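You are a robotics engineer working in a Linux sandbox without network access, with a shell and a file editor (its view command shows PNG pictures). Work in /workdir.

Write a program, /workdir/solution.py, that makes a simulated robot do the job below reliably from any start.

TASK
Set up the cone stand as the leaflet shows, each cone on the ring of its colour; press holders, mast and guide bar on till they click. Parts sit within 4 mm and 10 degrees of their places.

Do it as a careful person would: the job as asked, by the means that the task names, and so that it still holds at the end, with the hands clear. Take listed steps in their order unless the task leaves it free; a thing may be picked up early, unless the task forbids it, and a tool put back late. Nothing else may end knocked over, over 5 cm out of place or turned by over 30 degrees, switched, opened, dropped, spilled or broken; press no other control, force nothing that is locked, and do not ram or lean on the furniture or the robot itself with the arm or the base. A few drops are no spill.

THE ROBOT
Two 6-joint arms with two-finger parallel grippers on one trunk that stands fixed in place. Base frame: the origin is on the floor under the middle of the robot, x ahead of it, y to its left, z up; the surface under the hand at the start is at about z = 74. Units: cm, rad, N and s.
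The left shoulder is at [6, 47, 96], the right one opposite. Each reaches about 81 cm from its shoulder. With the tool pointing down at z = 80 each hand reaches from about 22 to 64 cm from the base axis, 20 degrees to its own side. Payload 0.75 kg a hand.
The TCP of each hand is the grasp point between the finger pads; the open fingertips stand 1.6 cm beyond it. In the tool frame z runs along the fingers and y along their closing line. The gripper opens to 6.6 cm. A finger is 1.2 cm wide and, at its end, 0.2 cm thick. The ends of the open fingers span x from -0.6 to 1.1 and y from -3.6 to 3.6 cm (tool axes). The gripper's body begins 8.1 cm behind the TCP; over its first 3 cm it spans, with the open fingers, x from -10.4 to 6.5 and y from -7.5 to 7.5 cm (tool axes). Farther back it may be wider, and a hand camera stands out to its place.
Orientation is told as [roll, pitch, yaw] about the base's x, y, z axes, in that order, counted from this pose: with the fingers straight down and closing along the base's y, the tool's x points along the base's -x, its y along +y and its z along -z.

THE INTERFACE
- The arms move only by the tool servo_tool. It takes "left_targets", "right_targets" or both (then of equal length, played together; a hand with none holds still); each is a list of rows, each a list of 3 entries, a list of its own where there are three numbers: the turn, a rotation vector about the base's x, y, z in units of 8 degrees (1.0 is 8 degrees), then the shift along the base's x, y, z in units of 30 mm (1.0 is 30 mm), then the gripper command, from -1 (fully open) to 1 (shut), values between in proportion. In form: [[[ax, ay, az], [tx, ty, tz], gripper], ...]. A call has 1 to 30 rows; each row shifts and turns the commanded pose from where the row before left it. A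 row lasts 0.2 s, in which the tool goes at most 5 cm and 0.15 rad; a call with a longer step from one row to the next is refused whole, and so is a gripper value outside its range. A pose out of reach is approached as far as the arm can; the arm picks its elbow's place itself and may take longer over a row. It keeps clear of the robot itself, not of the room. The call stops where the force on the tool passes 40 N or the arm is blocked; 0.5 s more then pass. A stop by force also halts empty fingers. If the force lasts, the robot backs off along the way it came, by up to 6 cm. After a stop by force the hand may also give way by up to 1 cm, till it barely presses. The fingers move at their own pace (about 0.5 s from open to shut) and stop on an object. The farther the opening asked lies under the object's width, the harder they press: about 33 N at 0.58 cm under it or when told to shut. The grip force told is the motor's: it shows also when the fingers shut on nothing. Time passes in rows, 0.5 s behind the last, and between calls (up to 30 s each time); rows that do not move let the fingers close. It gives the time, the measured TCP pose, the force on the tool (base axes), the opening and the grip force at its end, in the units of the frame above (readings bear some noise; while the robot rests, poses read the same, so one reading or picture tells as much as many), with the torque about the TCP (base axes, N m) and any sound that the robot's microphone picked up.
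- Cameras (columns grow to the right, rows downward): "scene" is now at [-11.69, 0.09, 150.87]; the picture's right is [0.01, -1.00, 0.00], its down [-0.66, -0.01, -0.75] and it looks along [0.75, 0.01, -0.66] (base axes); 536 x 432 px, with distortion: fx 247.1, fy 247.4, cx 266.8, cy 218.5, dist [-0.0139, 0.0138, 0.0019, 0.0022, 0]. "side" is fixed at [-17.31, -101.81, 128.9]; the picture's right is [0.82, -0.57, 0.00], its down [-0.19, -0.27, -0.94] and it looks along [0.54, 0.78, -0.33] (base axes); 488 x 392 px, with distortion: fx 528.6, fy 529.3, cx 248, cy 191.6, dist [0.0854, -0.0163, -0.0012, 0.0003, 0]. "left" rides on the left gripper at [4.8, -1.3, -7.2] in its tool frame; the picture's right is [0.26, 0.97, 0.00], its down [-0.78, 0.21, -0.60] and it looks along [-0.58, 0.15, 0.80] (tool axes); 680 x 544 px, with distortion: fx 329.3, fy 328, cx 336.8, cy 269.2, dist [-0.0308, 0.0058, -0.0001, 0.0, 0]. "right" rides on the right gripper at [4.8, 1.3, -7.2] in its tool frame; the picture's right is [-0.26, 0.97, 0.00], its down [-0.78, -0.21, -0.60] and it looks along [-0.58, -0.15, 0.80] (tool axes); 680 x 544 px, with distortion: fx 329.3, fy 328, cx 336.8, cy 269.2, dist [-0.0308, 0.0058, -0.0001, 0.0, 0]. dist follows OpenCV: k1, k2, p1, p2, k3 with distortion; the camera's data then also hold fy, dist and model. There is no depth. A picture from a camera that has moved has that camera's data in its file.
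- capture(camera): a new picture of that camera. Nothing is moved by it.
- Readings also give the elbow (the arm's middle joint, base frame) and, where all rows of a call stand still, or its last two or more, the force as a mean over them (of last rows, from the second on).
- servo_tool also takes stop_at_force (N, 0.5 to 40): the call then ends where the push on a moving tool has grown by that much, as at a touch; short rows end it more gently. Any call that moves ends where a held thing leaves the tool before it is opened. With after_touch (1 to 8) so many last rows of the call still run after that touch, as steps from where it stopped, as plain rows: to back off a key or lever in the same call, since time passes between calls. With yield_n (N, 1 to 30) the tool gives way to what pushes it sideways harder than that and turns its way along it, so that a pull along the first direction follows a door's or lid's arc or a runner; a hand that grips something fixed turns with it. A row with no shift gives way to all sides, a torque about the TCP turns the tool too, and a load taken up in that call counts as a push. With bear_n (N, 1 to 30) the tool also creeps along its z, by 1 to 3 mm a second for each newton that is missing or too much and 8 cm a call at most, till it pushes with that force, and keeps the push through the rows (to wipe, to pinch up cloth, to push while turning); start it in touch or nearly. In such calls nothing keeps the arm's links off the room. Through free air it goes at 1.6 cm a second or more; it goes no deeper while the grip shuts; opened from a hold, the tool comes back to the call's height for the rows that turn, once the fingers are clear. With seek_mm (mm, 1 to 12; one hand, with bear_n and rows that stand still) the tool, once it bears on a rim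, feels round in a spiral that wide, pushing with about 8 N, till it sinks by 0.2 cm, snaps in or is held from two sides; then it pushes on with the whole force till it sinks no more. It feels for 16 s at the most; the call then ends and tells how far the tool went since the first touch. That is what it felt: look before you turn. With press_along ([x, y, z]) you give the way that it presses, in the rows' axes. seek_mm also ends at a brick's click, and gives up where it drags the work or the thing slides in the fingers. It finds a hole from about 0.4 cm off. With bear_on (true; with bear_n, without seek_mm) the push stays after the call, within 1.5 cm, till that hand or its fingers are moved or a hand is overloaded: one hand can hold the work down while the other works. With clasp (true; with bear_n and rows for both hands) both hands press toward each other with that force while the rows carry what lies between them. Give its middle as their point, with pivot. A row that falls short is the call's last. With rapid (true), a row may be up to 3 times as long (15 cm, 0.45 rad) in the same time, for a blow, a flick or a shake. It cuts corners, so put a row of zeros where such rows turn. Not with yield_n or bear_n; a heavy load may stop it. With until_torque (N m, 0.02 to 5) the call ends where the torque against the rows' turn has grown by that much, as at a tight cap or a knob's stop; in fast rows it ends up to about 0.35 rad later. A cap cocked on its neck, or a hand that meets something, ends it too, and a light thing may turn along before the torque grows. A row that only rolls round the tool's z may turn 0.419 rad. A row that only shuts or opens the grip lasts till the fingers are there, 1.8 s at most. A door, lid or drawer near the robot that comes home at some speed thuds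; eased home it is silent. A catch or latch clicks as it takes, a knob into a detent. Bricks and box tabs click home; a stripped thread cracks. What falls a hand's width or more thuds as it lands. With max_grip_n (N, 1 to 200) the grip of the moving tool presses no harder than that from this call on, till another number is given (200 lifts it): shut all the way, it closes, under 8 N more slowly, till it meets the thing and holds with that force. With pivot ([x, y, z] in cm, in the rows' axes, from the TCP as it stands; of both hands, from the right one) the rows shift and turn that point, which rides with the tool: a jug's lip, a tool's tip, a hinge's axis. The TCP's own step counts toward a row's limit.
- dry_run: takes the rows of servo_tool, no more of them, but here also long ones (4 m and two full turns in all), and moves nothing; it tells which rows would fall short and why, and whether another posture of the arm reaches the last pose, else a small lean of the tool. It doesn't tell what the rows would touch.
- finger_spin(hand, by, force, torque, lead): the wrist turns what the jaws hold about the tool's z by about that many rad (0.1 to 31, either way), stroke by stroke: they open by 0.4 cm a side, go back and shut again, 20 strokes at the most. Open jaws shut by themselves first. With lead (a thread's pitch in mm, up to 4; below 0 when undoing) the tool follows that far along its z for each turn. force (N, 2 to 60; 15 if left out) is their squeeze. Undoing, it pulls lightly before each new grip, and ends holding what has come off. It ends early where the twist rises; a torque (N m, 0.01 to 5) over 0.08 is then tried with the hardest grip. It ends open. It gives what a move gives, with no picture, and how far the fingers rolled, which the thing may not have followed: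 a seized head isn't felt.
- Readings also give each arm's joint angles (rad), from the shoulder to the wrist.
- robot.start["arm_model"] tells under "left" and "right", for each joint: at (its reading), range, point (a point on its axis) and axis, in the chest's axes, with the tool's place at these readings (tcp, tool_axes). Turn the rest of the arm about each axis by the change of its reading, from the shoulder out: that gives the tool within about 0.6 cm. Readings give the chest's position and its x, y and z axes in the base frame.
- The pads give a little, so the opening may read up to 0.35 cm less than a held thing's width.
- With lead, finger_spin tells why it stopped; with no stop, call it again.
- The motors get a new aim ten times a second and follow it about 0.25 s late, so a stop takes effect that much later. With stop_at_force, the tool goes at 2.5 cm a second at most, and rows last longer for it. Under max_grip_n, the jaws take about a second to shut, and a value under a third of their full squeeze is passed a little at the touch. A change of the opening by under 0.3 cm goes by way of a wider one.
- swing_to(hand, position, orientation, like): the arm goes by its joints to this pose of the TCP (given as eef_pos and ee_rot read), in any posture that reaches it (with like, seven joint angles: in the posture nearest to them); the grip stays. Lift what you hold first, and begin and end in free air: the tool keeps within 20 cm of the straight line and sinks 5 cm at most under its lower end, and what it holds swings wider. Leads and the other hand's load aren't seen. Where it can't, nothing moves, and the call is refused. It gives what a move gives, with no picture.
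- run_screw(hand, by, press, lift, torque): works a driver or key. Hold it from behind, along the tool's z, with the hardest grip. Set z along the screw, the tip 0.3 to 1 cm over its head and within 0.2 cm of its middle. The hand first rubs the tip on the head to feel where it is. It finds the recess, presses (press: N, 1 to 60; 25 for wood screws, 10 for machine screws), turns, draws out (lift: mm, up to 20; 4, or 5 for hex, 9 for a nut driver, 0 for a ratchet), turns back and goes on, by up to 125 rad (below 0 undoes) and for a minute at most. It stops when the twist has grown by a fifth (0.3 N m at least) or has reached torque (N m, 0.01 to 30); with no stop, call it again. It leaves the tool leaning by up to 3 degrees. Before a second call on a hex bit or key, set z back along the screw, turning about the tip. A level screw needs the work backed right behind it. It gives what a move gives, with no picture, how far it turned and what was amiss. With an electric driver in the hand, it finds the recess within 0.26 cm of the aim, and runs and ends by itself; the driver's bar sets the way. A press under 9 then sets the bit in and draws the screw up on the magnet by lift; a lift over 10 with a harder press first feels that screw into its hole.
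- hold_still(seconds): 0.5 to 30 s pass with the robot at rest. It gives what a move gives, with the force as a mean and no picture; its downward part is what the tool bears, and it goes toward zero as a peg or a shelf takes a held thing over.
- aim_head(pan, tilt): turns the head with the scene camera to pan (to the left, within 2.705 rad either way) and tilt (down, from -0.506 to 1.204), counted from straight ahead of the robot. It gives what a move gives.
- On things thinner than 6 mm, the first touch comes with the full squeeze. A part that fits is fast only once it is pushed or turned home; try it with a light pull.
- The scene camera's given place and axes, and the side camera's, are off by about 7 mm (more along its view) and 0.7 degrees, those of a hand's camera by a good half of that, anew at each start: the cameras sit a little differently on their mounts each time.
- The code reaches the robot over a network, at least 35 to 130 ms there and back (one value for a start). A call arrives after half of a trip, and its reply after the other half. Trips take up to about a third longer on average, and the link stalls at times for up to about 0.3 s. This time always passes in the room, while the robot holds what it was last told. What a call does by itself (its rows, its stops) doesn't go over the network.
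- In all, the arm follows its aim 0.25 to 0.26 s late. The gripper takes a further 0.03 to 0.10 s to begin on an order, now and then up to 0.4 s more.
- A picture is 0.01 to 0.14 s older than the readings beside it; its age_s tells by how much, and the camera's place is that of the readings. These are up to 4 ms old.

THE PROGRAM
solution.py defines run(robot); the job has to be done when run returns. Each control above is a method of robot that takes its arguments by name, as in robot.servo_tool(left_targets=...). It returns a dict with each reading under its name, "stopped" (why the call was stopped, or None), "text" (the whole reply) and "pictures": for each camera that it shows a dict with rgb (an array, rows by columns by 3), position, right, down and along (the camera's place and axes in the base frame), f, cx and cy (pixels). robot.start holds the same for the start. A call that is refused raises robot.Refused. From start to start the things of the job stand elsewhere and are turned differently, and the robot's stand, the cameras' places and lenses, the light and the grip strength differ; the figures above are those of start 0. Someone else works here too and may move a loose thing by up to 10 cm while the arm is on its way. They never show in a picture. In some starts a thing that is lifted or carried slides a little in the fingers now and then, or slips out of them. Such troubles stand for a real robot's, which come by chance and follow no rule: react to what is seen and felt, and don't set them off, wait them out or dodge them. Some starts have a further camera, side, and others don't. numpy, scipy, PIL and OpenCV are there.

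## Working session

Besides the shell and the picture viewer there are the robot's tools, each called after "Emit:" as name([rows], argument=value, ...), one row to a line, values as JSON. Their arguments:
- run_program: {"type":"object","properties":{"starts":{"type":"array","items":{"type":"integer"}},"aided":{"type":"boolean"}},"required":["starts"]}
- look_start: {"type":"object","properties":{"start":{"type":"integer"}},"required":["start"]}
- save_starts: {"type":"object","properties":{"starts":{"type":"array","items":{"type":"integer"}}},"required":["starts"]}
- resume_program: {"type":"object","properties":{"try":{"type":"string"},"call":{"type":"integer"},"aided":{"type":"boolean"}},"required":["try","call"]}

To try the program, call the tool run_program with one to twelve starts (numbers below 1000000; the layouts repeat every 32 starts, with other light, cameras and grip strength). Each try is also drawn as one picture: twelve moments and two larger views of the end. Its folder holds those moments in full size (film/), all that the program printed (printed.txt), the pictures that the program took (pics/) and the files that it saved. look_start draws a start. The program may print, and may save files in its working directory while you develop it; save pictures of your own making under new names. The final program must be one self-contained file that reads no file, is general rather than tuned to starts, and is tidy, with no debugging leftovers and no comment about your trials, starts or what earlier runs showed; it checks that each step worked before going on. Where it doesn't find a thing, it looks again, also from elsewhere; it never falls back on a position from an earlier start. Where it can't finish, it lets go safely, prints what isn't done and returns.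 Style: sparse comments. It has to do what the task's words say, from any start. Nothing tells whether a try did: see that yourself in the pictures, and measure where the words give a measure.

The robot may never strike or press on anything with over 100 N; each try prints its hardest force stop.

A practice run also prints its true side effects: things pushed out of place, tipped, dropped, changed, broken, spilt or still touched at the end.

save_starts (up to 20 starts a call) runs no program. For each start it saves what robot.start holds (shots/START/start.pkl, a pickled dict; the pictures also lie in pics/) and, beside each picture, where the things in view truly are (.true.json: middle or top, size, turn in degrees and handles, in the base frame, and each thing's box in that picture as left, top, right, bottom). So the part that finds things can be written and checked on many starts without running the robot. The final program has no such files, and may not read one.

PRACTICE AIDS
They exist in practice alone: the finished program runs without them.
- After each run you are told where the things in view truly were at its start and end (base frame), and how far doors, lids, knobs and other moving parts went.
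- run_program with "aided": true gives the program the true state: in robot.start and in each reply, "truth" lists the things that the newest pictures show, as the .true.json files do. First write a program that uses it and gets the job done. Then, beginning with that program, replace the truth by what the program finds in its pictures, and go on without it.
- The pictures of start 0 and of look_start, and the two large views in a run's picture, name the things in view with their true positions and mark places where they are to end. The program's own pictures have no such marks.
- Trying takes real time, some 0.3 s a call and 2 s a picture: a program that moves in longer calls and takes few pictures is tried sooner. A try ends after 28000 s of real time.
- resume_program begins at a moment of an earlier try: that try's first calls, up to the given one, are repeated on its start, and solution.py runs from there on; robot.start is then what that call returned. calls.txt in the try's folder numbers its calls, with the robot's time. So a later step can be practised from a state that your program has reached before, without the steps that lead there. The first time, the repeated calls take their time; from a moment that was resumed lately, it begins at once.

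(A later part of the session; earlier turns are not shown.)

```bash
cd /workdir; cat src/a_math.py src/b_vision.py
```

```text
"""Sets up the overlock cone stand: holders, cones, mast, guide bar. Units: cm, rad, N."""
import copy

import cv2
import numpy as np
from scipy.optimize import least_squares
from scipy.sparse.csgraph import dijkstra
from scipy.spatial import ConvexHull
from scipy.spatial.transform import Rotation

EX, EY, EZ = np.eye(3)
DEG = np.pi / 180


# ---------------------------------------------------------------- poses

def unit(v):
    return v / np.maximum(np.linalg.norm(v, axis=-1, keepdims=True), 1e-9)


def turn(v):
    return cv2.Rodrigues(np.asarray(v, float))[0]


def turn_of(R):
    return Rotation.from_matrix(R).as_rotvec()


def about(axis, a):
    i, j = (axis + 1) % 3, (axis + 2) % 3
    R = np.zeros(np.shape(a) + (3, 3))
    R[..., axis, axis] = 1
    R[..., i, i] = R[..., j, j] = np.cos(a)
    R[..., j, i], R[..., i, j] = np.sin(a), -np.sin(a)
    return R


def turn_onto(a, b):
    axis = np.cross(a, b)
    if np.linalg.norm(axis) < 1e-9:
        axis = np.cross(a, EX if abs(a[0]) < 0.9 else EY) * 1e-6
    return turn(unit(axis * 1e6) * angle(a, b))


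def angle(a, b):
    return np.arccos(np.clip(unit(a) @ unit(b), -1, 1))


def pose(p=(0, 0, 0), R=np.eye(3)):
    T = np.zeros(np.broadcast_shapes(np.shape(p)[:-1], np.shape(R)[:-2]) + (4, 4))
    T[..., :3, :3], T[..., :3, 3], T[..., 3, 3] = R, p, 1
    return T


def inv(T):
    R = np.swapaxes(T[..., :3, :3], -1, -2)
    return pose(-(R @ T[..., :3, 3:])[..., 0], R)


def apply(T, X):
    if T.ndim > 2:
        return np.asarray(X) @ np.swapaxes(T[..., :3, :3], -1, -2) + T[..., None, :3, 3]
    return np.asarray(X) @ T[:3, :3].T + T[:3, 3]


def nudge(T, x):
    """T shifted by x[:3] and turned about its origin by x[3:], both in the outer axes."""
    return pose(T[:3, 3] + x[:3], turn(x[3:]) @ T[:3, :3])


def shifted(T, d):
    return pose(T[..., :3, 3] + d, T[..., :3, :3])


def between(A, B):
    return np.r_[B[:3, 3] - A[:3, 3], turn_of(B[:3, :3] @ A[:3, :3].T)]


def moved_cov(cov, lever):
    G = np.eye(6)
    G[:3, 3:] = np.cross(np.eye(3), lever).T
    return G @ cov @ G.T


def soft(x, zero, one):
    return np.clip((x - zero) / (one - zero), 0, 1)


# ---------------------------------------------------------------- pictures and edge fitting

COLOURS = ("yellow", "green", "red", "blue")
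EDGE_BIAS = 0.35


class Piece:
    """A convex part of a model. A flat one (with a facing) is seen from that side only."""

    def __init__(self, points, look, around=None, facing=None, weight=1.0, edges=True):
        self.points = np.asarray(points, float)
        self.look, self.around, self.facing = look, around, facing
        self.weight, self.edges = weight, edges
        self.planes = None
        if facing is None:
            self.planes = np.unique(ConvexHull(self.points).equations.round(5), axis=0)

    def hides(self, eye, X, margin=0.0, beyond=-0.12):
        """Whether the sight lines from eye to X (and so much farther) pass through the piece."""
        d = X - eye
        length = np.linalg.norm(d, axis=1)
        start = self.planes[:, :3] @ eye + self.planes[:, 3] - margin
        rate = (d / length[:, None]) @ self.planes[:, :3].T
        t = -start / np.where(np.abs(rate) < 1e-9, 1e-9, rate)
        enter = np.where(rate < 0, t, -np.inf).max(1)
        leave = np.where(rate >= 0, t, np.inf).min(1)
        return (enter < leave) & (enter < length + beyond) & (leave > 0)


class View:
    """A picture with its camera; T (columns: right, down, along) is the camera's pose."""

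    def __init__(self, pic, gain=1.0):
        u, _, v = np.linalg.svd(np.array([pic["right"], pic["down"], pic["along"]], float).T)
        self.read = pose(pic["position"], u @ v)
        self.T = self.read
        self.K = np.array([[pic["f"], 0, pic["cx"]], [0, pic.get("fy", pic["f"]), pic["cy"]], [0, 0, 1.0]])
        self.dist = np.array(pic.get("dist", [0] * 5), float)
        self.gain = gain
        self.rgb = cv2.GaussianBlur((np.asarray(pic["rgb"]) * gain).astype(np.float32), (0, 0), 0.6)
        self.height, self.width = self.rgb.shape[:2]
        self.blocked = self.blank()
        self.maps = {}

    @property
    def eye(self):
        return self.T[:3, 3]

    def regained(self, gain):
        other = copy.copy(self)
        other.rgb, other.gain, other.maps = (self.rgb * gain / self.gain).astype(np.float32), gain, {}
        return other

    def likeness(self, look):
        if not self.maps:
            log = np.log(self.rgb + 6)
            u, v = log[..., 0] - log[..., 1], log[..., 2] - log[..., 1]
            value = self.rgb.max(2)
            level, tint = np.log(value + 8), np.maximum(np.abs(u), np.abs(v))
            neutral = soft(u - v, 0.44, 0.26) * soft(tint, 0.34, 0.22)
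            dull = soft(0.48 - (u - v) + 0.55 * (5.2 - level), 0.2, 0.45)
            self.maps = {
                "yellow": soft(-v, 0.55, 0.74) * soft(u, 0.5, 0.38) * soft(u, -0.15, -0.05) * soft(-v - u, 0.3, 0.45),
                "green": soft(np.minimum(-u, -v), 0.04, 0.18),
                "red": soft(u, 0.42, 0.65) * soft(u + v, 0.05, 0.3),
                "blue": soft(np.minimum(v, v - u - 0.15), 0.08, 0.22),
                "level": level,
                "grey": neutral,
                "dark": np.maximum(dull * soft(tint, 0.4, 0.28) * soft(value, 175, 135), soft(value, 50, 30)),
                "steel": np.maximum(soft(u - v, 0.42, 0.28), soft(value, 135, 100)) * soft(tint, 0.45, 0.33),
                "black": soft(value, 95, 55),
                "white": neutral * soft(value, 90, 150),
                "odd": np.maximum(np.maximum(dull, soft(u - v, 0.34, 0.2)), soft(u - v, 0.8, 1) * soft(value, 70, 100)),
            }
        return self.maps[look]

    def project(self, X):
        C = (np.asarray(X) - self.eye) @ self.T[:3, :3]
        z = np.maximum(C[..., 2], 0.05)
        x, y = C[..., 0] / z, C[..., 1] / z
        r = np.minimum(x * x + y * y, 2.5)
        k1, k2, p1, p2, k3 = self.dist
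        g = 1 + r * (k1 + r * (k2 + r * k3))
        cx, cy = np.clip(x, -1.6, 1.6), np.clip(y, -1.6, 1.6)
        x, y = x * g + 2 * p1 * cx * cy + p2 * (r + 2 * cx * cx), y * g + p1 * (r + 2 * cy * cy) + 2 * p2 * cx * cy
        return np.stack([self.K[0, 0] * x + self.K[0, 2], self.K[1, 1] * y + self.K[1, 2]], -1)

    def depth(self, X):
        return (np.asarray(X) - self.eye) @ self.T[:3, 2]

    def rays(self, uv):
        n = cv2.undistortPoints(np.asarray(uv, float).reshape(-1, 1, 2), self.K, self.dist).reshape(-1, 2)
        return np.c_[n, np.ones(len(n))] @ self.T[:3, :3].T

    def at_height(self, uv, z):
        r = self.rays(uv)
        return self.eye + r * ((z - self.eye[2]) / np.minimum(r[:, 2], -1e-3))[:, None]

    def open_at(self, uv, border=3):
        u, v = np.round(uv[..., 0]).astype(int), np.round(uv[..., 1]).astype(int)
        inside = (u >= border) & (u < self.width - border) & (v >= border) & (v < self.height - border)
        return inside & (self.blocked[v.clip(0, self.height - 1), u.clip(0, self.width - 1)] == 0)

    def patch(self, point, half, scale):
        """A view of what lies within half (cm) round a point, at scale pixels a cm, and a way to cut maps to it."""
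        zoom, size = scale * self.depth(point) / self.K[0, 0], int(2 * half * scale)
        A = np.r_[np.c_[zoom * np.eye(2), size / 2 - zoom * self.project(point)], [[0, 0, 1]]]
        small = copy.copy(self)
        small.K, small.width, small.height = A @ self.K, size, size
        return small, lambda image: cv2.warpAffine(cv2.GaussianBlur(image, (0, 0), 0.35 / zoom), A[:2], (size, size))

    def blank(self):
        return np.zeros((self.height, self.width), np.uint8)

    def paint(self, image, pieces, T, value=1):
        for piece in pieces:
            X = apply(T, piece.points)
            X = X[self.depth(X) > 0.4]
            if len(X) > 2:
                hull = cv2.convexHull(self.project(X).clip(-2e4, 2e4).astype(np.float32))
                cv2.fillConvexPoly(image, np.round(hull * 16).astype(np.int32), value, cv2.LINE_8, 4)
        return image


def sample(image, uv):
    uv = uv.astype(np.float32)
    return cv2.remap(image, uv[..., 0], uv[..., 1], cv2.INTER_LINEAR, borderMode=cv2.BORDER_REPLICATE)


def outline(view, pieces, T, others=(), spacing=4.0):
    """Visible outline points of a model: (points in its frame, outward picture normals, piece numbers)."""
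    eye = apply(inv(T), view.eye)
    points, normals, owners = [], [], []
    for k, piece in enumerate(pieces):
        P = piece.points
        if not piece.edges or (piece.facing is not None and unit(eye - P.mean(0)) @ piece.facing < 0.12):
            continue
        C = apply(inv(view.T) @ T, P)
        if C[:, 2].min() < 0.5:
            continue
        order = cv2.convexHull((C[:, :2] / C[:, 2:] * 300).astype(np.float32), returnPoints=False)[:, 0]
        A, B = P[order], P[np.roll(order, -1)]
        step = view.project(apply(T, B)) - view.project(apply(T, A))
        ends = np.r_[0, np.cumsum(np.linalg.norm(step, axis=1) + 1e-6)]
        count = int(np.clip(ends[-1] / spacing, 8, 160))
        at = (np.arange(count) + 0.5) * ends[-1] / count
        i = np.searchsorted(ends, at) - 1
        points.append(A[i] + (B[i] - A[i]) * ((at - ends[i]) / (ends[i + 1] - ends[i]))[:, None])
        normals.append(unit(np.c_[step[i, 1], -step[i, 0]]))
        owners.append(np.full(count, k))
    if not points:
        return np.zeros((0, 3)), np.zeros((0, 2)), np.zeros(0, int)
    X, N, K = np.concatenate(points), np.concatenate(normals), np.concatenate(owners)
    keep = view.open_at(view.project(apply(T, X)))
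    X, N, K = X[keep], N[keep], K[keep]
    for k, piece in enumerate(pieces):
        if piece.planes is not None and len(X):
            same = np.array([p.look == piece.look and p.facing is None for p in pieces])[K]
            keep = (K == k) | ~piece.hides(eye, X, 0.02, np.where(same, 99.0, -0.25))
            X, N, K = X[keep], N[keep], K[keep]
    for model, where in others:
        local = inv(where) @ T
        for piece in model:
            if piece.planes is not None and len(X):
                keep = ~piece.hides(apply(local, eye), apply(local, X), 0.15, 0.0)
                X, N, K = X[keep], N[keep], K[keep]
    return X, N, K


def edge_gate(view, pieces, K, inner, outer):
    """How well the picture inside and outside an edge has the looks that the pieces ask for."""
    gate = np.ones(inner.shape[:-1], np.float32)
    for look, around in {(pieces[k].look, pieces[k].around) for k in np.unique(K)}:
        rows = np.array([(p.look, p.around) == (look, around) for p in pieces])[K]
        inside = lambda name: sample(view.likeness(name), inner[rows])
        outside = lambda name: sample(view.likeness(name), outer[rows])
        if look in ("darker", "lighter"):
            g = soft((outside("level") - inside("level")) * (1 if look == "darker" else -1), 0.05, 0.35)
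        elif look == "dark":
            g = soft(outside("level") - inside("level"), -0.15, 0.25) * (0.65 + 0.35 * inside("dark")) \
                * (1 - 0.6 * outside("dark"))
        elif look == "steel":
            g = 0.5 + 0.5 * (inside("grey") - outside("grey"))
        else:
            g = inside(look) * (1 if around else 1 - 0.85 * outside(look))
        gate[rows] = g * outside(around) if around else g
    return gate


def find_edges(view, pieces, K, uv, N, reach):
    """Offsets (px) along the normals to the best edges, and how good these are."""
    s = np.arange(-reach - 1.5, reach + 1.6, 0.5)
    line = uv[:, None] + N[:, None] * s[None, :, None]
    colour = sample(view.rgb, line)
    slope = np.linalg.norm(colour[:, 4:] - colour[:, :-4], axis=2)
    left, mid, right = slope[:, :-2], slope[:, 1:-1], slope[:, 2:]
    line, s = line[:, 3:-3], s[3:-3]
    gate = edge_gate(view, pieces, K, line - 2.2 * N[:, None], line + 2.2 * N[:, None])
    quality = gate * mid / (mid + 14) * ((mid >= left) & (mid > right)) * view.open_at(line)
    best = (quality * (1 - 0.45 * (s / (reach + 0.5)) ** 2)).argmax(1)
    rows = np.arange(len(uv))
    a, b, c = left[rows, best], mid[rows, best], right[rows, best]
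    return s[best] + 0.25 * np.clip((a - c) / np.minimum(a - 2 * b + c, -1e-6), -1, 1), quality[rows, best]


def best_shift(view, pieces, T, others, reach):
    """Searches the picture round the expected outline; gives T moved across the line of sight."""
    X, N, K = outline(view, pieces, T, others, 6.0)
    if len(X) < 8:
        return T
    X, N, K = (a[::1 + len(K) // 160] for a in (X, N, K))
    uv = view.project(apply(T, X))
    stride = 2.0 if reach < 26 else 3.0
    s = np.arange(-reach, reach + 0.1, stride)
    shifts = np.stack(np.meshgrid(s, s), -1).reshape(-1, 2)
    at = uv[:, None] + shifts[None]
    gate = edge_gate(view, pieces, K, at - 3 * N[:, None], at + 3 * N[:, None]) * view.open_at(at)
    shift = shifts[(gate.mean(0) * (1 - 0.2 * (shifts ** 2).sum(1) / reach ** 2)).argmax()]
    middle = apply(T, X.mean(0))
    centre = view.project(middle)
    a, b = view.rays([centre, centre + shift])
    return shifted(T, (unit(b) - unit(a)) * np.linalg.norm(middle - view.eye))


def spread(shift, twist, axes=None):
    """Information matrix of a pose known to so many cm and degrees along the given axes."""
    A = np.kron(np.eye(2), np.eye(3) if axes is None else axes)
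    sigma = np.r_[np.broadcast_to(shift, 3), np.broadcast_to(twist, 3) * DEG]
    return A @ np.diag(sigma ** -2.0) @ A.T


class Fit:
    """Pose T of a model, with the share (support) and number (count) of outline points that met an edge."""

    def __init__(self, T, info, support=0.0, count=0, expected=0):
        self.T, self.info, self.support, self.count, self.expected = T, info, support, count, expected

    def doubt(self, point):
        """Standard deviation (cm) of a point of the model."""
        J = np.c_[np.eye(3), np.cross(np.eye(3), self.T[:3, :3] @ point).T]
        return np.sqrt(np.linalg.eigvalsh(J @ np.linalg.inv(self.info) @ J.T)[-1])


def fit_model(views, pieces, T, prior, others=(), reaches=(8, 5, 3, 2), centre=None):
    """Moves a model till its outline lies on the edges in the views; prior holds it near centre."""
    centre = T if centre is None else centre
    weights = np.array([p.weight for p in pieces])
    fit = Fit(T, prior)
    for reach in reaches:
        found, expected = [], 0
        for view in views:
            X, N, K = outline(view, pieces, T, others)
            expected += len(X)
            if len(X):
                uv = view.project(apply(T, X))
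                offset, quality = find_edges(view, pieces, K, uv, N, reach)
                ok = quality > 0.15
                found.append((view, X[ok], N[ok], (uv + N * offset[:, None])[ok], (quality * weights[K])[ok]))
        if sum(len(f[1]) for f in found) < 6:
            return Fit(T, prior, expected=expected)
        for scale in (0.6 * reach, 0.35 * reach, 0.25 * reach, 0.25 * reach):
            info, pull, count = prior.copy(), -prior @ between(centre, T), 0
            for view, X, N, goal, weight in found:
                W = apply(T, X)
                uv = view.project(W)
                miss = ((goal - uv) * N).sum(1)
                G = np.stack([((view.project(W + 0.01 * e) - uv) * N).sum(1) * 100 for e in np.eye(3)], 1)
                J = np.c_[G, np.cross(W - T[:3, 3], G)]
                w = weight / (1 + (miss / scale) ** 2) ** 2 / max(scale, 0.7) ** 2
                # All outlines of a picture may show a little too wide or too narrow.
                lean, total = J.T @ w, w.sum() + EDGE_BIAS ** -2
                info += J.T @ (J * w[:, None]) - np.outer(lean, lean) / total
                pull += J.T @ (w * miss) - lean * (w @ miss) / total
                count += int((np.abs(miss) < 1.2).sum())
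            T = nudge(T, np.linalg.solve(info, pull))
        fit = Fit(T, info, count / max(expected, 1), count, expected)
    return fit


def search_model(view, pieces, T, prior, others, reach):
    """Like fit_model for a pose that may be off by reach pixels, and nearer or farther than thought."""
    if reach <= 9:
        best = fit_model([view], pieces, T, prior, others, (7, 4, 2, 2))
        if best.support > 0.75:
            return best
    else:
        best = Fit(T, prior)
    X = outline(view, pieces, T, others)[0]
    sight = apply(T, X.mean(0)) - view.eye if len(X) else np.zeros(3)
    for scale in (0, -1, 1):
        start = shifted(T, sight * scale * np.clip(reach / 330, 0.03, 0.07))
        start = best_shift(view, pieces, start, others, max(reach, 10))
        fit = fit_model([view], pieces, start, prior, others, (14, 9, 6, 4, 2, 2), T)
        best = max(best, fit, key=lambda f: f.support)
        if best.support > 0.8:
            break
    return best
```

```bash
cd /workdir; cat src/c_models.py src/c_parts.py
```

```text
# ---------------------------------------------------------------- shapes

def ring(radius, z=0.0, y=0.0, n=36):
    a = np.arange(n) * 2 * np.pi / n
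    return np.c_[radius * np.cos(a), y + radius * np.sin(a), np.full(n, z)]


def lathe(*profile, y=0.0, n=36):
    return np.concatenate([ring(r, z, y, n) for r, z in profile])


def block(xs, ys, zs):
    return np.array([[x, y, z] for x in xs for y in ys for z in zs], float)


def both(a):
    return -a, a


class Solid:
    """A box, or with a taper a frustum round z, that the arms keep clear of."""

    def __init__(self, xs, ys, zs, taper=None):
        low, high = np.array([xs, ys, zs], float).T
        self.middle, self.half, self.taper = (low + high) / 2, np.abs(high - low) / 2, taper

    def distance(self, P):
        P = P - self.middle
        d = np.abs(P) - self.half
        if self.taper is not None:
            d = np.stack([np.hypot(P[..., 0], P[..., 1]) - self.half[0] - self.taper * P[..., 2], d[..., 2]], -1)
        return np.sqrt((np.maximum(d, 0) ** 2).sum(-1)) + np.minimum(d.max(-1), 0)


def frustum(r0, r1, z0, z1, y=0.0, x=0.0):
    r = (r0 + r1) / 2
    return Solid((x - r, x + r), (y - r, y + r), (z0, z1), (r1 - r0) / (z1 - z0))


def balls(points, radius):
    return np.c_[points, np.full(len(points), radius)]


def rounded(x, y, r, zs):
    corners = block(both(x - r), both(y - r), zs)
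    return (corners[:, None] + ring(r, n=12)).reshape(-1, 3)


PIN_Y = dict(zip(COLOURS, (12.0, 4.8, -4.8, -12.0)))
TABLE_Z, BOARD_Z, BASE_Z = 74.0, 75.3, 77.5
PIN_HEIGHT, SOCKET_HEIGHT = 3.8, 2.3
MAST_LENGTH, FOOT_LENGTH, TIP_LENGTH = 25.2, 2.2, 1.0

# The base's frame lies on its top face, with y along the row and the colour tabs toward -x.
BASE = [Piece(block(both(1.0), both(1.2), (0, SOCKET_HEIGHT)), "any", edges=False),
        Piece(block(both(0.425), both(0.625), [SOCKET_HEIGHT]), "darker", facing=EZ)]
BASE_BODY = [Piece(block(both(4.5), both(15.3), (BOARD_Z - BASE_Z, -0.3)), "any")]
BASE_SOLIDS = [Solid(both(4.6), both(15.5), (BOARD_Z - BASE_Z, 0)), Solid(both(1.0), both(1.2), (0, SOCKET_HEIGHT))]
for colour, y in PIN_Y.items():
    BASE += [Piece(ring(3.386, 0, y, 64), colour, "white", EZ),
             Piece(ring(2.092, 0, y, 48), "white", colour, EZ),
             Piece(block([-4.6], (y - 1.6, y + 1.6), (-0.63, -1.42)), "darker", facing=-EX, weight=0.5),
             Piece(lathe((0.3, 0), (0.3, PIN_HEIGHT), y=y, n=8), "any", edges=False)]
    BASE_SOLIDS.append(frustum(0.3, 0.3, 0, PIN_HEIGHT, y))

# The board with the rests of the mast and the bar; its frame lies in the middle of its top face.
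BOARD = [Piece(block(both(15), both(31), (TABLE_Z - BOARD_Z, 0)), "darker")]
BOARD_SOLID = Solid(both(15), both(31), (TABLE_Z - BOARD_Z, 0))
RESTS = [Solid((x - 1.15, x + 1.15), (y - 0.5, y + 0.5), (0, 1.4)) for x, y in ((-5, 6.3), (-5, -8), (-10.8, 8.6), (-10.8, -8.6))]

PLATFORM = [Piece(block((8, 19.5), (y - 8, y + 8), (80, 83.5)), "any") for y in range(-64, 65, 16)]

# The leaflet's frame lies in the middle of its lower edge, with z up its face.
LEAFLET = [Piece(block([0], both(21), (0, 29.7)), "white", facing=-EX)]
LEAFLET_SOLIDS = [Solid((-1, 1.5), both(21.7), (-0.5, 30.2)), Solid((0, 17), both(21.7), (0, 10)), Solid((0, 10), both(21.7), (0, 20))]
LEAFLET_LEAN = 0.48

HOLDER = [Piece(lathe((2.4, 0), (2.4, 0.28), n=48), "dark"),
          Piece(lathe((1.925, 0.28), (1.465, 4.05), (0.7, 4.2)), "dark", weight=0.4),
          Piece(ring(0.316, 4.2), "darker", facing=EZ)]

# Long parts come in lengths, so that those before the camera count while the rest lies behind it.
MAST = [Piece(block(both(0.4), both(0.6), (0, FOOT_LENGTH)), "dark"),
        Piece(lathe((0.8, FOOT_LENGTH), (0.8, 3.45), (0.6, 3.7)), "dark"),
        Piece(block(both(0.25), both(0.375), (MAST_LENGTH - TIP_LENGTH, MAST_LENGTH)), "steel", weight=0.5)]
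MAST += [Piece(lathe((0.5, z), (0.5, z + 4.1), n=24), "steel", weight=0.5) for z in 3.7 + 4.1 * np.arange(5)]

# The bar's frame lies at the mouth of its socket, with y along it.
BAR = [Piece(rounded(0.79, 1.5, 0.3, (0, 1.65)), "dark"),
       Piece(block(both(0.3), both(0.42), [0]), "darker", facing=-EZ, weight=0.3)]
BAR += [Piece(rounded(0.65, 3.3, 0.4, (0.885, 1.55)) + y * EY, "dark") for y in (-9.7, -3.9, 3.9, 9.7)]
BAR += [Piece(ring(0.48, z, y, 24), "lighter", "dark", facing)
        for y in PIN_Y.values() for z, facing in ((1.62, EZ), (0.85, -EZ))]


def cone_model(colour):
    return [Piece(lathe((2.63, 0.81), (2.79, 1.1), (1.94, 9.6), (1.68, 9.9), n=48), colour),
            Piece(lathe((2.345, 0), (2.255, 0.81)), "grey", weight=0.7),
            Piece(lathe((1.14, 9.9), (1.05, 10.6)), "grey", weight=0.7),
            Piece(ring(0.83, 10.6), "darker", facing=EZ),
            Piece(ring(2.045), "darker", facing=-EZ, weight=0.5)]


def finger_model(gap):
    """The pieces that the hand camera is aligned by, and those that hide things from it."""
    tip = block((-0.198, 0.782), (0, 0.204), [1.59])
    root = np.array([[-2.58, 0.653, -5], [1.606, 1.972, -2.5], [1.606, 0.41, -2.5]])
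    seam = (0.96 * root + 0.04 * root.mean(0))[:, None] + 0.1 * np.r_[np.eye(3), -np.eye(3)]
    whole = np.r_[tip, block((-3.0, 2.3), (0.75, 3.0), [-6]), block((-1.7, 1.606), [1.972], [-2.5])]
    heel = np.r_[block((-3.0, 3.1), (0.65, 2.8), (-5.1, -7.5)), block([2.0], (0.5, 2.65), [-3.9])]
    edges, cover = [], []
    for side in (1, -1):
        place = lambda X: (X.reshape(-1, 3) + [0, gap / 2, 0]) * [1, side, 1]
        edges += [Piece(place(np.r_[tip, root]), "black"), Piece(place(seam), "black", edges=False)]
        cover += [Piece(place(whole), "any"), Piece(place(heel), "any")]
    return edges, cover


def find_mount(view, tool, gap):
    """The hand camera's true pose in the tool frame, from the outline of the fingers."""
    view.T = inv(tool) @ view.read
    edges, _ = finger_model(gap)
    prior = spread((0.25, 0.25, 0.6), 0.3, view.T[:3, :3])
    best = Fit(np.eye(4), prior)
    for along in (0, -0.6, 0.6, -1.2, 1.2, -1.8, 1.8):
        T = best_shift(view, edges, pose(along * view.T[:3, 2]), (), 36)
        fit = fit_model([view], edges, T, prior, reaches=(16, 10, 6, 3, 2, 2), centre=np.eye(4))
        best = max(best, fit, key=lambda f: f.support)
        if best.support > 0.9:
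            break
    return inv(best.T) @ view.T, best.support


# ---------------------------------------------------------------- parts and the ways to grip them

PINCH = np.array([0.29, 0, 0.7])


class Kind:
    """A kind of part. Grips are tool poses in the part's frame, turns its symmetries, rests the ways it may lie."""

    def __init__(self, solids, shell, middle, width, length, turns, entry, openings, rests, pinches, clicks=True):
        self.solids, self.shell, self.middle = solids, shell, np.array(middle, float)
        self.width, self.length, self.entry, self.clicks = width, length, entry, clicks
        self.turns, self.round = pose(R=about(2, np.arange(turns) * 2 * np.pi / turns)), turns > 2
        self.wide, self.narrow = openings
        self.rests = [(about(2, heading * DEG) @ about(1, tilt * DEG) @ about(2, roll * DEG), liking)
                      for headings, tilt, roll, liking in rests for heading in headings]
        points, ways, closings, likings = (np.array(a * 2, float) for a in map(list, zip(*pinches)))
        closings[len(pinches):] *= -1
        R = np.stack([np.cross(closings, ways), closings, ways], -1)
        self.grips, self.likings = pose(points - R @ PINCH, R), likings
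        self.firm = self.is_firm(self.grips)

    def is_firm(self, grip):
        """Whether the pads, and not just the tips, are on the part."""
        return np.min([s.distance(grip[..., :3, 3] + grip[..., :3, :3] @ PINCH) for s in self.solids], 0) < 0.25

    def differ(self, A, B):
        """The angle between two turns of the part, its symmetries aside."""
        if self.round:
            return angle(A[:, 2], B[:, 2])
        return min(np.linalg.norm(turn_of(A @ T[:3, :3] @ B.T)) for T in self.turns)


def round_pinch(height, slant, liking, heading=0, short=0.0):
    """A pinch on the axis, or so far short of it; slant (degrees) is the fingers' angle from straight down it."""
    R = about(2, heading * DEG)
    return height * EZ - short * R @ EX, R @ about(1, -slant * DEG) @ -EZ, R @ EY, liking


def mast_pinches():
    return [round_pinch(z, slant, -((z - 11) / 8) ** 2 - ((slant - 65) / 60) ** 2 - 3 * short, heading, short)
            for z in (9, 11.5, 14, 16.5, 19) for heading in range(0, 180, 15)
            for slants, short in (((35, 45, 55, 65, 75, 90, 110), 0), ((55, 70, 90), 0.5)) for slant in slants]


def bar_pinches():
    pinches = [([0, 0, 2.1], -EZ, EX, -3)]
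    for y in (0, 2.6, -2.6, 3.4, -3.4, 6.4, -6.4, 10.2, -10.2):
        for slant in range(-60, 61, 10):
            way, liking = about(0, slant * DEG) @ -EZ, -0.3 * abs(y) - abs(slant) / 200
            pinches += [([0, y, 1.25 if y else 1.1], way, EX, liking), ([0, y, 1.25 if y else 0.45], -way, EX, liking - 1)]
            if slant % 20 == 0:
                across = about(2, slant * DEG) @ EX
                pinches.append(([0, y, 1.25], across, EZ, liking - 0.3) if y else ([-0.3, 0, 0.85], across, EZ, liking - 1))
    return pinches


HOLDER_KIND = Kind(
    solids=[frustum(2.4, 2.4, 0, 0.28), frustum(1.93, 1.45, 0.28, 4.2)],
    shell=balls(np.r_[ring(2, 0.3, n=10), ring(1.3, 2.2, n=6), ring(1.1, 3.8, n=6)], 0.45),
    middle=[0, 0, 1.9], width=3.6, length=5.5, turns=24, entry=PIN_HEIGHT, openings=(5.8, 5.0),
    rests=[([0], 0, 0, 1), (range(0, 360, 45), 15, 0, 0.96), (range(0, 360, 30), 29, 0, 0.96),
           (range(0, 360, 20), 103.5, 0, 0.88), ([0], 180, 0, 0.85)],
    pinches=[round_pinch(2.2, slant, -((slant - 33) / 35) ** 2)
             for slant in (0, 15, 25, 35, 42, 49, 56, 65, 90, 115, 140, 170)])

CONE_KIND = Kind(
    solids=[frustum(2.35, 2.35, 0, 0.8), frustum(2.82, 1.92, 0.8, 9.9), frustum(1.15, 1.05, 9.9, 10.6)],
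    shell=balls(np.concatenate([ring(2.2 - 0.1 * z, z, n=9) for z in (0.6, 3, 5.5, 8, 10)]), 0.65),
    middle=[0, 0, 4.9], width=4.8, length=11, turns=24, entry=3.9, openings=(6.6, 6.2), clicks=False,
    rests=[([0], 0, 0, 1), (range(0, 360, 45), 16, 0, 0.92), (range(0, 360, 10), 95.7, 0, 0.98)],
    pinches=[round_pinch(z, slant, -((z - 6.3) / 3.5) ** 2 - ((slant - 50) / 70) ** 2)
             for z in (3.5, 5, 6.5, 8.3) for slant in (0, 20, 35, 45, 55, 65, 75, 85, 100, 115, 130)])

MAST_KIND = Kind(
    solids=[frustum(0.8, 0.8, 0, 3.7), frustum(0.5, 0.5, 3.7, MAST_LENGTH)],
    shell=balls(np.linspace(0.5, MAST_LENGTH - 0.5, 20)[:, None] * EZ, 0.7),
    middle=[0, 0, MAST_LENGTH / 2], width=1.2, length=MAST_LENGTH, turns=2, entry=FOOT_LENGTH, openings=(3.4, 3.0),
    rests=[(range(0, 360, 4), 90, 90, 1)], pinches=mast_pinches())

BAR_KIND = Kind(
    solids=[Solid(both(0.8), both(1.5), (0, 1.65)), Solid(both(0.65), both(13), (0.85, 1.65))],
    shell=np.r_[balls(np.linspace(-12.5, 12.5, 20)[:, None] * EY + 1.2 * EZ, 0.6), balls(block([0], both(0.8), [0.6]), 0.8)],
    middle=[0, 0, 1.2], width=1.4, length=26, turns=2, entry=TIP_LENGTH, openings=(3.6, 3.4),
    rests=[(range(0, 180, 5), 0, 0, 1), (range(0, 180, 5), 180, 0, 0.97), (range(0, 360, 5), 90, 0, 0.9)],
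    pinches=bar_pinches())


class Part:
    """A thing to be fitted. Its pose is kept in the frame of what bears it: a hand, the base or the room."""

    def __init__(self, name, kind, pieces, look):
        self.name, self.kind, self.pieces, self.look = name, kind, pieces, look
        self.bearer = self.local = self.cov = self.seat = None
        self.fitted, self.mishaps = False, 0

    @property
    def known(self):
        return self.local is not None

    @property
    def T(self):
        return self.local if self.bearer is None else self.bearer.frame() @ self.local

    @property
    def middle(self):
        return apply(self.T, self.kind.middle)

    @property
    def loose(self):
        return self.known and self.bearer is None

    def put(self, T, bearer=None):
        self.bearer, self.local = bearer, T if bearer is None else inv(bearer.frame()) @ T

    def blur(self, shift, twist):
        """Adds doubt (cm, degrees) about the middle; cov is that of the origin, in the part's own axes."""
        more = moved_cov(np.linalg.inv(spread(shift, twist)), -self.kind.middle)
        self.cov = more if self.cov is None else self.cov + more

    def forget(self):
        self.bearer = self.local = self.cov = None
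        self.fitted = False
```

```bash
cd /workdir; cat src/d_arm.py src/e_space.py
```

```text
# ---------------------------------------------------------------- arms

UPPER, BEND, FORE, HAND = 30.585, 0.19596, 30.0, 19.97
LOWEST = np.array([-2.9, -1.7, 0.45, -2.97, 0.17, -2.97])
HIGHEST = np.array([2.9, 1.17, 2.95, 2.97, 2.1, 2.97])
STIFFNESS = np.array([70, 250, 290, 40, 110, 20.0])
JITTER = np.array([0.1, 0.12, 0.15, 0.35, 0.3, 0.35]) * DEG
OPEN = 6.6
HAND_BODY = [Piece(block(*box), "any") for box in (
    (both(2.2), both(7.5), (-7.3, -10.2)), ((-10.4, 6.5), both(2.4), (-7.5, -13)), (both(3), both(3), (-10, -23)))]


class Trouble(Exception):
    pass


def forward(side, q):
    """Tool poses and elbows, seen from the shoulder, for joint angles q (..., 6)."""
    waist = about(2, side * q[..., 0])
    fore = waist @ about(1, q[..., 1] + q[..., 2])
    elbow = UPPER * (waist @ about(1, q[..., 1] + BEND))[..., 2]
    R = fore @ about(2, side * q[..., 3]) @ about(1, q[..., 4]) @ about(2, side * q[..., 5])
    return pose(elbow + FORE * fore[..., 2] + HAND * R[..., 2], R), elbow


def inverse(side, T):
    """Joint angles with the wrist bent forward; beyond reach the elbow comes out straight."""
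    wrist = T[..., :3, 3] - HAND * T[..., :3, 2]
    heading, span = np.arctan2(wrist[..., 1], wrist[..., 0]), np.linalg.norm(wrist, axis=-1)
    bend = np.arccos(np.clip((span ** 2 - UPPER ** 2 - FORE ** 2) / (2 * UPPER * FORE), -1, 1))
    lean = np.arccos(wrist[..., 2] / span) - np.arctan2(FORE * np.sin(bend), UPPER + FORE * np.cos(bend))
    W = np.swapaxes(about(2, heading) @ about(1, lean + bend), -1, -2) @ T[..., :3, :3]
    return np.stack([side * heading, lean - BEND, bend + BEND, side * np.arctan2(W[..., 1, 2], W[..., 0, 2]),
                     np.arccos(np.clip(W[..., 2, 2], -1, 1)), side * np.arctan2(W[..., 2, 1], -W[..., 2, 0])], -1)


class Errors:
    """One Kalman filter for where the base stands and for what each arm's readings get wrong."""

    # Per arm: joint offsets, the shoulder's shift and lean, the tool's shift, and a rest that holds only nearby.
    ARM = np.r_[np.array([1, 1.5, 1.5, 2, 2.5, 3]) * DEG, 1.3, 1.3, 0.7, [0.15 * DEG] * 2, [0.06] * 3,
                [0.07] * 3, [0.15 * DEG] * 3]
    DRIFT = np.r_[[0.03 * DEG] * 6, [0.02] * 3, [0] * 11]

    def __init__(self):
        self.x = np.zeros(43)
        self.cov = np.diag(np.r_[0, 0, 0, self.ARM, self.ARM] ** 2)

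    def frame(self):
        return pose([self.x[0], self.x[1], BASE_Z], about(2, self.x[2]))

    def place_base(self, T, shift, twist):
        self.x[:3] = T[0, 3], T[1, 3], np.arctan2(T[1, 0], T[0, 0])
        self.doubt_base(shift, twist)

    def doubt_base(self, shift, twist):
        self.cov[:3, :3] += np.diag([shift, shift, twist * DEG]) ** 2

    def moved_far(self, arm):
        rest = arm.slots[14:]
        self.x[rest], self.cov[rest], self.cov[:, rest] = 0, 0, 0
        self.cov[rest, rest] = self.ARM[14:] ** 2
        self.cov[arm.slots, arm.slots] += self.DRIFT ** 2

    def slopes(self, arm, seen):
        """How far the base, at that pose in the tool frame, is from its place, and how that depends on the state."""
        miss, H = between(self.frame(), arm.tool() @ seen), np.zeros((6, len(self.x)))
        for i in np.r_[:3, arm.slots]:
            self.x[i] += 1e-4
            H[:, i] = (between(self.frame(), arm.tool() @ seen) - miss) * 1e4
            self.x[i] -= 1e-4
        return miss, H

    def base_cov(self, arm):
        _, H = self.slopes(arm, inv(arm.tool()) @ self.frame())
        return H @ self.cov @ H.T

    def learn(self, arm, fit):
        seen, before = inv(arm.tool()) @ fit.T, self.x.copy()
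        for _ in range(3):
            miss, H = self.slopes(arm, seen)
            miss = miss + H @ (before - self.x)
            weight = np.linalg.inv(H @ self.cov @ H.T + 2 * np.linalg.inv(fit.info))
            gain = self.cov @ H.T @ weight
            self.x = before - gain @ miss
        if miss @ weight @ miss > 80:
            self.x = before
            return False
        self.cov = self.cov - gain @ H @ self.cov
        return True


def hand_balls(side, gap):
    """Balls that fill the hand; the last column is the room that each wants beyond its radius."""
    finger = np.array([[x, y + gap / 2, z, r, room] for z, xs, y, r, room in (
        (1.35, (0.05, 0.55), 0.13, 0.27, 0), (0.7, (-0.15, 0.6), 0.33, 0.38, 0), (-0.1, (-0.35, 0.65), 0.55, 0.5, 0.05),
        (-1.2, (-0.6, 0.7), 0.85, 0.65, 0.1), (-2.5, (-0.9, 0.8), 1.2, 0.85, 0.2), (-4, (-1.3, 1.1), 1.55, 1.05, 0.3),
        (-6, (-1.8, 0, 1.9), 1.75, 1.3, 0.4)) for x in xs])
    body = [[0, y, -8.9, 2.0, 0.5] for y in (-6, -3, 0, 3, 6)] + [[0, 0, z, 3.4, 0.7] for z in (-13, -17, -21)]
    cameras = [[5.4, 1.3 * side, -8.1, 1.7, 0.4], [3.3, 0, -9.5, 1.7, 0.4], [-8.2, 0, -11.2, 3, 0.4], [-5, 0, -11.5, 3, 0.4]]
    return np.r_[finger, finger * [1, -1, 1, 1, 1], cameras, body]


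class Arm:
    """One arm. Joint angles are as read; poses are true ones, by errors learnt from views of the base."""

    def __init__(self, robot, name, errors):
        self.robot, self.name, self.side = robot, name, 1 if name == "right" else -1
        self.shoulder = np.array(robot.start["chest position"], float) + [5.99, -47.0 * self.side, 0]
        self.errors, self.slots = errors, np.arange(20) + (23 if self.side > 0 else 3)
        self.play = np.array([0.1, 0.85, 0.5, 0.25, 0.2, 0.2]) * DEG
        self.play_cov = np.tile(np.diag([DEG, 0.2 * DEG]) ** 2, (6, 1, 1))
        self.opening = OPEN
        self.heard = []
        self.read(robot.start)
        self.aim = self.q.copy()
        self.gain = 1.0
        self.mount = self.other = self.load = None

    def read(self, reply):
        R = Rotation.from_euler("xyz", reply[self.name + "_ee_rot"]).as_matrix() @ np.diag([-1.0, 1, -1])
        self.told = pose(reply[self.name + "_eef_pos"], R)
        coarse = np.delete(reply[self.name + "_joint angles"], 2)
        fine = inverse(self.side, shifted(self.told, -self.shoulder))
        self.q = coarse + np.clip((fine - coarse) / 2, -0.06 * DEG, 0.06 * DEG)
        self.gap = reply[self.name + "_finger_gap"]
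        self.reply = reply

    def corrections(self):
        e = self.errors.x[self.slots]
        return e[:6], pose(self.shoulder + e[6:9], turn(np.r_[e[9:11], 0])), pose(e[11:14] + e[14:17], turn(e[17:]))

    def tool(self, q=None):
        offsets, foot, tip = self.corrections()
        return foot @ forward(self.side, (self.q if q is None else q) + offsets)[0] @ tip

    frame = tool

    def solve(self, T):
        offsets, foot, tip = self.corrections()
        return inverse(self.side, inv(foot) @ T @ inv(tip)) - offsets

    def ease(self, q):
        """How far (1 at most) joint angles are from a limit, a straight elbow and a straight wrist."""
        true = q + self.corrections()[0]
        room = np.minimum(np.minimum(q, true) - LOWEST, HIGHEST - q)
        return np.minimum(room.min(-1) / 0.35, 1)

    def balls(self, q, gap, grip=None, shell=None):
        """Centres (poses, balls, 3) and radii of the balls that fill the arm and what it carries."""
        offsets, foot, _ = self.corrections()
        T, hand = self.tool(q), hand_balls(self.side, gap)
        points, radii = hand[:, :3], hand[:, 3] + hand[:, 4]
        if shell is not None:
            points, radii = np.r_[points, apply(inv(grip), shell[:, :3])], np.r_[radii, shell[:, 3]]
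        elbow = apply(foot, forward(self.side, q + offsets)[1])
        wrist = T[:, :3, 3] - HAND * T[:, :3, 2]
        links = [elbow + k * (wrist - elbow) for k in np.linspace(0, 0.85, 6)] + [(elbow + foot[:3, 3]) / 2]
        return np.concatenate([apply(T, points), np.stack(links, 1)], 1), np.r_[radii, 6.5, 6.5, 5, 4.5, 4.5, 4.5, 5]

    def cover(self):
        """Pieces, in the tool frame, that may hide things from the other hand's camera."""
        return finger_model(self.gap)[1] + HAND_BODY

    def rows_for(self, aims, opening):
        rows, last = [], self.aim
        for aim in aims:
            for parts in range(1, 40):
                T, _ = forward(self.side, np.linspace(last, aim, parts + 1))
                steps = np.array([between(a, b) for a, b in zip(T, T[1:])])
                if (np.linalg.norm(steps.reshape(-1, 2, 3), axis=2) < [4.6, 0.14]).all():
                    break
            for step, q in zip(steps, np.linspace(last, aim, parts + 1)[1:]):
                rows.append(([list(step[3:] / (8 * DEG)), list(step[:3] / 3), 1 - opening / (OPEN / 2)], q))
            last = aim
        return rows

    def send(self, aims, **options):
        """Plays joint aims. False if the arm was stopped or fell short."""
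        rows = self.rows_for(aims, self.opening)
        for first in range(0, len(rows), 30):
            part = rows[first:first + 30]
            reply = self.robot.servo_tool(**{self.name + "_targets": [row for row, _ in part]}, **options)
            self.read(reply)
            self.heard += [str(reply["heard"])] if reply.get("heard") else []
            self.aim = part[-1][1]
            if reply["stopped"] or any("out of reach" in key for key in reply):
                self.lost_aim()
                return False
        return True

    def lost_aim(self):
        self.aim = self.q.copy()
        self.play_cov[:, 0, 0] += DEG ** 2

    def follow(self, path, free=True, **options):
        """Moves through joint waypoints, aiming past them by each joint's play, and eases off at the end."""
        aims, last, start, way = [], self.q, self.q, np.zeros(6)
        for q in path:
            way = np.where(np.abs(q - last) > JITTER / 3, np.sign(q - last), way)
            if not aims:
                aims.append(last + way * self.play)
            aims.append(q + way * self.play)
            last = q
        if not self.send(aims + [aims[-1], aims[-1], last], **options):
            return False
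        travel = np.abs(self.q - start).max()
        self.play_cov += np.diag([0.008 * travel + 0.03 * DEG, 0.003 * travel + 0.01 * DEG]) ** 2
        for i in np.flatnonzero(way * free):
            h = np.array([1, way[i]])
            gain = self.play_cov[i] @ h / (h @ self.play_cov[i] @ h + JITTER[i] ** 2)
            bias, more = gain * (last[i] - self.q[i])
            self.aim[i] -= bias
            self.play[i] = np.clip(self.play[i] + more, 0, 2 * DEG)
            self.play_cov[i] -= np.outer(gain, h @ self.play_cov[i])
        return True

    def jacobian(self):
        T = self.tool()
        return np.stack([between(T, self.tool(self.q + 1e-5 * e)) for e in np.eye(6)], 1) * 1e5

    def strain(self, force, point):
        """How far the aim must lie past the joints for the hand to push with that force at that point."""
        torque = self.jacobian().T @ np.r_[force, np.cross(point - self.tool()[:3, 3], force)]
        return torque / 100 / STIFFNESS

    def line(self, goal, pace, start=None):
        """Joint waypoints along the straight way to a pose, pace cm apart."""
        start = self.tool() if start is None else start
        way = between(start, goal)
        count = int(max(np.linalg.norm(way[:3]) / pace, np.linalg.norm(way[3:]) / (0.04 * pace))) + 1
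        return self.solve(np.array([nudge(start, way * k / count) for k in range(1, count + 1)]))

    def settle(self, goal, within, tries=3):
        """Corrects the hand's place till the readings show it there; gives what is left (cm)."""
        for left in range(tries, -1, -1):
            miss = between(self.tool(), goal)
            miss = np.linalg.norm(miss[:3]) + 6 * np.linalg.norm(miss[3:])
            if miss < within or not left or not self.follow([self.solve(goal)]):
                return miss

    def grip(self, opening, **options):
        self.opening = opening
        self.send([self.aim] * 3, **options)

    def capture(self):
        view = View(self.robot.capture(camera=self.name)["pictures"][self.name], self.gain)
        view.T = self.mount
        view.paint(view.blocked, finger_model(self.gap)[1], np.eye(4))
        view.blocked = cv2.dilate(view.blocked, np.ones((7, 7), np.uint8))
        view.T = self.tool() @ self.mount
        return view


# ---------------------------------------------------------------- free space

FAR = 3.0
TABLE = [Solid(both(300), both(300), (0, TABLE_Z))]
TRUNK = [Solid((-80, 18.5), both(70), (60, 83.5))] + [frustum(11, 8, 83, 97, y, 6) for y in both(47)]
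WALL = [Solid(both(200), (69, 200), both(200))]
UNKNOWN = ([Solid(both(300), both(300), (0, BOARD_Z + 11))], pose())


def distances(bodies, P, reach):
    """Distance from each point to the nearest body (solids, pose), where that is under reach."""
    flat, reach = P.reshape(-1, 3), np.broadcast_to(reach, P.shape[:-1]).ravel()
    out = reach.copy()
    low, high = flat.min(0) - reach.max(), flat.max(0) + reach.max()
    for solids, T in bodies:
        middles, halves = apply(T, [s.middle for s in solids]), np.array([s.half for s in solids]) @ np.abs(T[:3, :3]).T
        least, most = (middles - halves).min(0) - 0.5, (middles + halves).max(0) + 0.5
        if (least > high).any() or (most < low).any():
            continue
        near = np.flatnonzero(flat[:, 2] - reach < most[2])
        near = near[(np.maximum(least - flat[near], flat[near] - most).max(1) < reach[near])]
        if len(near):
            local = apply(inv(T), flat[near])
            out[near] = np.minimum(out[near], np.min([s.distance(local) for s in solids], 0))
    return out.reshape(P.shape[:-1])


def apart(A, radii, B, others):
    """Least gap between each set of balls in A (sets, balls, 3) and the balls B."""
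    flat = A.reshape(-1, 3)
    squares = (flat ** 2).sum(1)[:, None] - 2 * flat @ B.T + (B ** 2).sum(1)
    return ((np.sqrt(np.maximum(squares, 0)) - others).min(1).reshape(A.shape[:-1]) - radii).min(-1)


def stretch(a, b, step):
    return np.linspace(a, b, int(np.abs(b - a).max() / step) + 2)


class Room:
    """What stands where, and ways through it."""

    def __init__(self, errors, parts):
        self.errors, self.parts = errors, parts
        self.board = self.leaflet = None
        self.unsure = True
        self.random = np.random.default_rng(0)

    def obstacles(self, without=()):
        """What stands on the table and the board."""
        if self.board is None:
            return [([Solid((55, 150), both(60), (0, 101))], pose())]
        fixed = [(RESTS, self.board), (LEAFLET_SOLIDS, self.leaflet), (BASE_SOLIDS, self.errors.frame())]
        return fixed + [(p.kind.solids, p.T) for p in self.parts if p.known and p not in without]

    def bodies(self, without=()):
        furniture = [] if self.board is None else [([BOARD_SOLID], self.board), (WALL, self.board)]
        return [(TABLE, pose()), (TRUNK, pose())] + furniture + self.obstacles(without) + [UNKNOWN] * self.unsure

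    def ground(self, P):
        """Height of the table or the board under points."""
        local = apply(inv(self.board), P)
        return np.where((np.abs(local[..., :2]) < BOARD_SOLID.half[:2]).all(-1), BOARD_Z, TABLE_Z)

    def clearance(self, arm, q, gap, bodies, grip=None, shell=None, other=None):
        """Room (cm, FAR at most) round the arm at each row of q; other is the other arm's balls."""
        P, radii = arm.balls(q, gap, grip, shell)
        room = (distances(bodies, P, radii + FAR) - radii).min(1)
        return room if other is None else np.minimum(room, apart(P, radii, *other))

    def standing(self, arm, q=None):
        P, radii = arm.balls((arm.q if q is None else q)[None], arm.gap)
        return P[0], radii

    def route(self, arm, goal, margin=2.0):
        """Joint waypoints to goal that keep the margin, except where the two ends have less."""
        load, bodies, other = arm.load, self.bodies([arm.load]), self.standing(arm.other)
        grip, shell = (inv(load.local), load.kind.shell) if load else (None, None)
        if self.unsure and self.clearance(arm, np.array([arm.q, goal]), arm.gap, [UNKNOWN], grip, shell).min() < 0:
            bodies.pop()
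        room = lambda q: self.clearance(arm, q, arm.gap, bodies, grip, shell, other)
        marks = lambda q: arm.balls(q, arm.gap, grip, shell)[0][:, ::6]
        ends = np.array([arm.q, goal])
        end_room, end_marks = room(ends), marks(ends)

        def free(q):
            away = np.linalg.norm(marks(q)[:, None] - end_marks, axis=-1).min(-1)
            return (room(q) >= np.minimum((end_room - 0.3 + 0.2 * away).min(1), margin)) & (arm.ease(q) > -0.2)

        nodes, blocked, open_ways = ends, [], set()
        for width in (0, 0.15, 0.3, 0.5, 0.8):
            if width:
                share = self.random.uniform(-0.1, 1.1, (160, 1)).clip(0, 1)
                q = ends[0] + share * (ends[1] - ends[0]) + width * self.random.normal(size=(160, 6)) * [0.6, 1, 1, 1, 1, 1]
                q = q[arm.ease(q) > 0]
                nodes = np.r_[nodes, q[free(q)][:50]] if len(q) else nodes
            spots = np.c_[marks(nodes).reshape(len(nodes), -1) / 3, 6 * nodes]
            cost = np.linalg.norm(spots[:, None] - spots, axis=-1) + 3
            for _ in range(60):
                for a, b in blocked:
                    cost[a, b] = cost[b, a] = np.inf
                before = dijkstra(cost, indices=1, return_predecessors=True)[1]
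                if before[0] < 0:
                    break
                chain = [0]
                while chain[-1] != 1:
                    chain.append(before[chain[-1]])
                for a, b in zip(chain, chain[1:]):
                    if (a, b) not in open_ways and not free(stretch(nodes[a], nodes[b], 0.025)).all():
                        blocked.append((a, b))
                        break
                    open_ways.add((a, b))
                else:
                    return nodes[chain]
        return None
```

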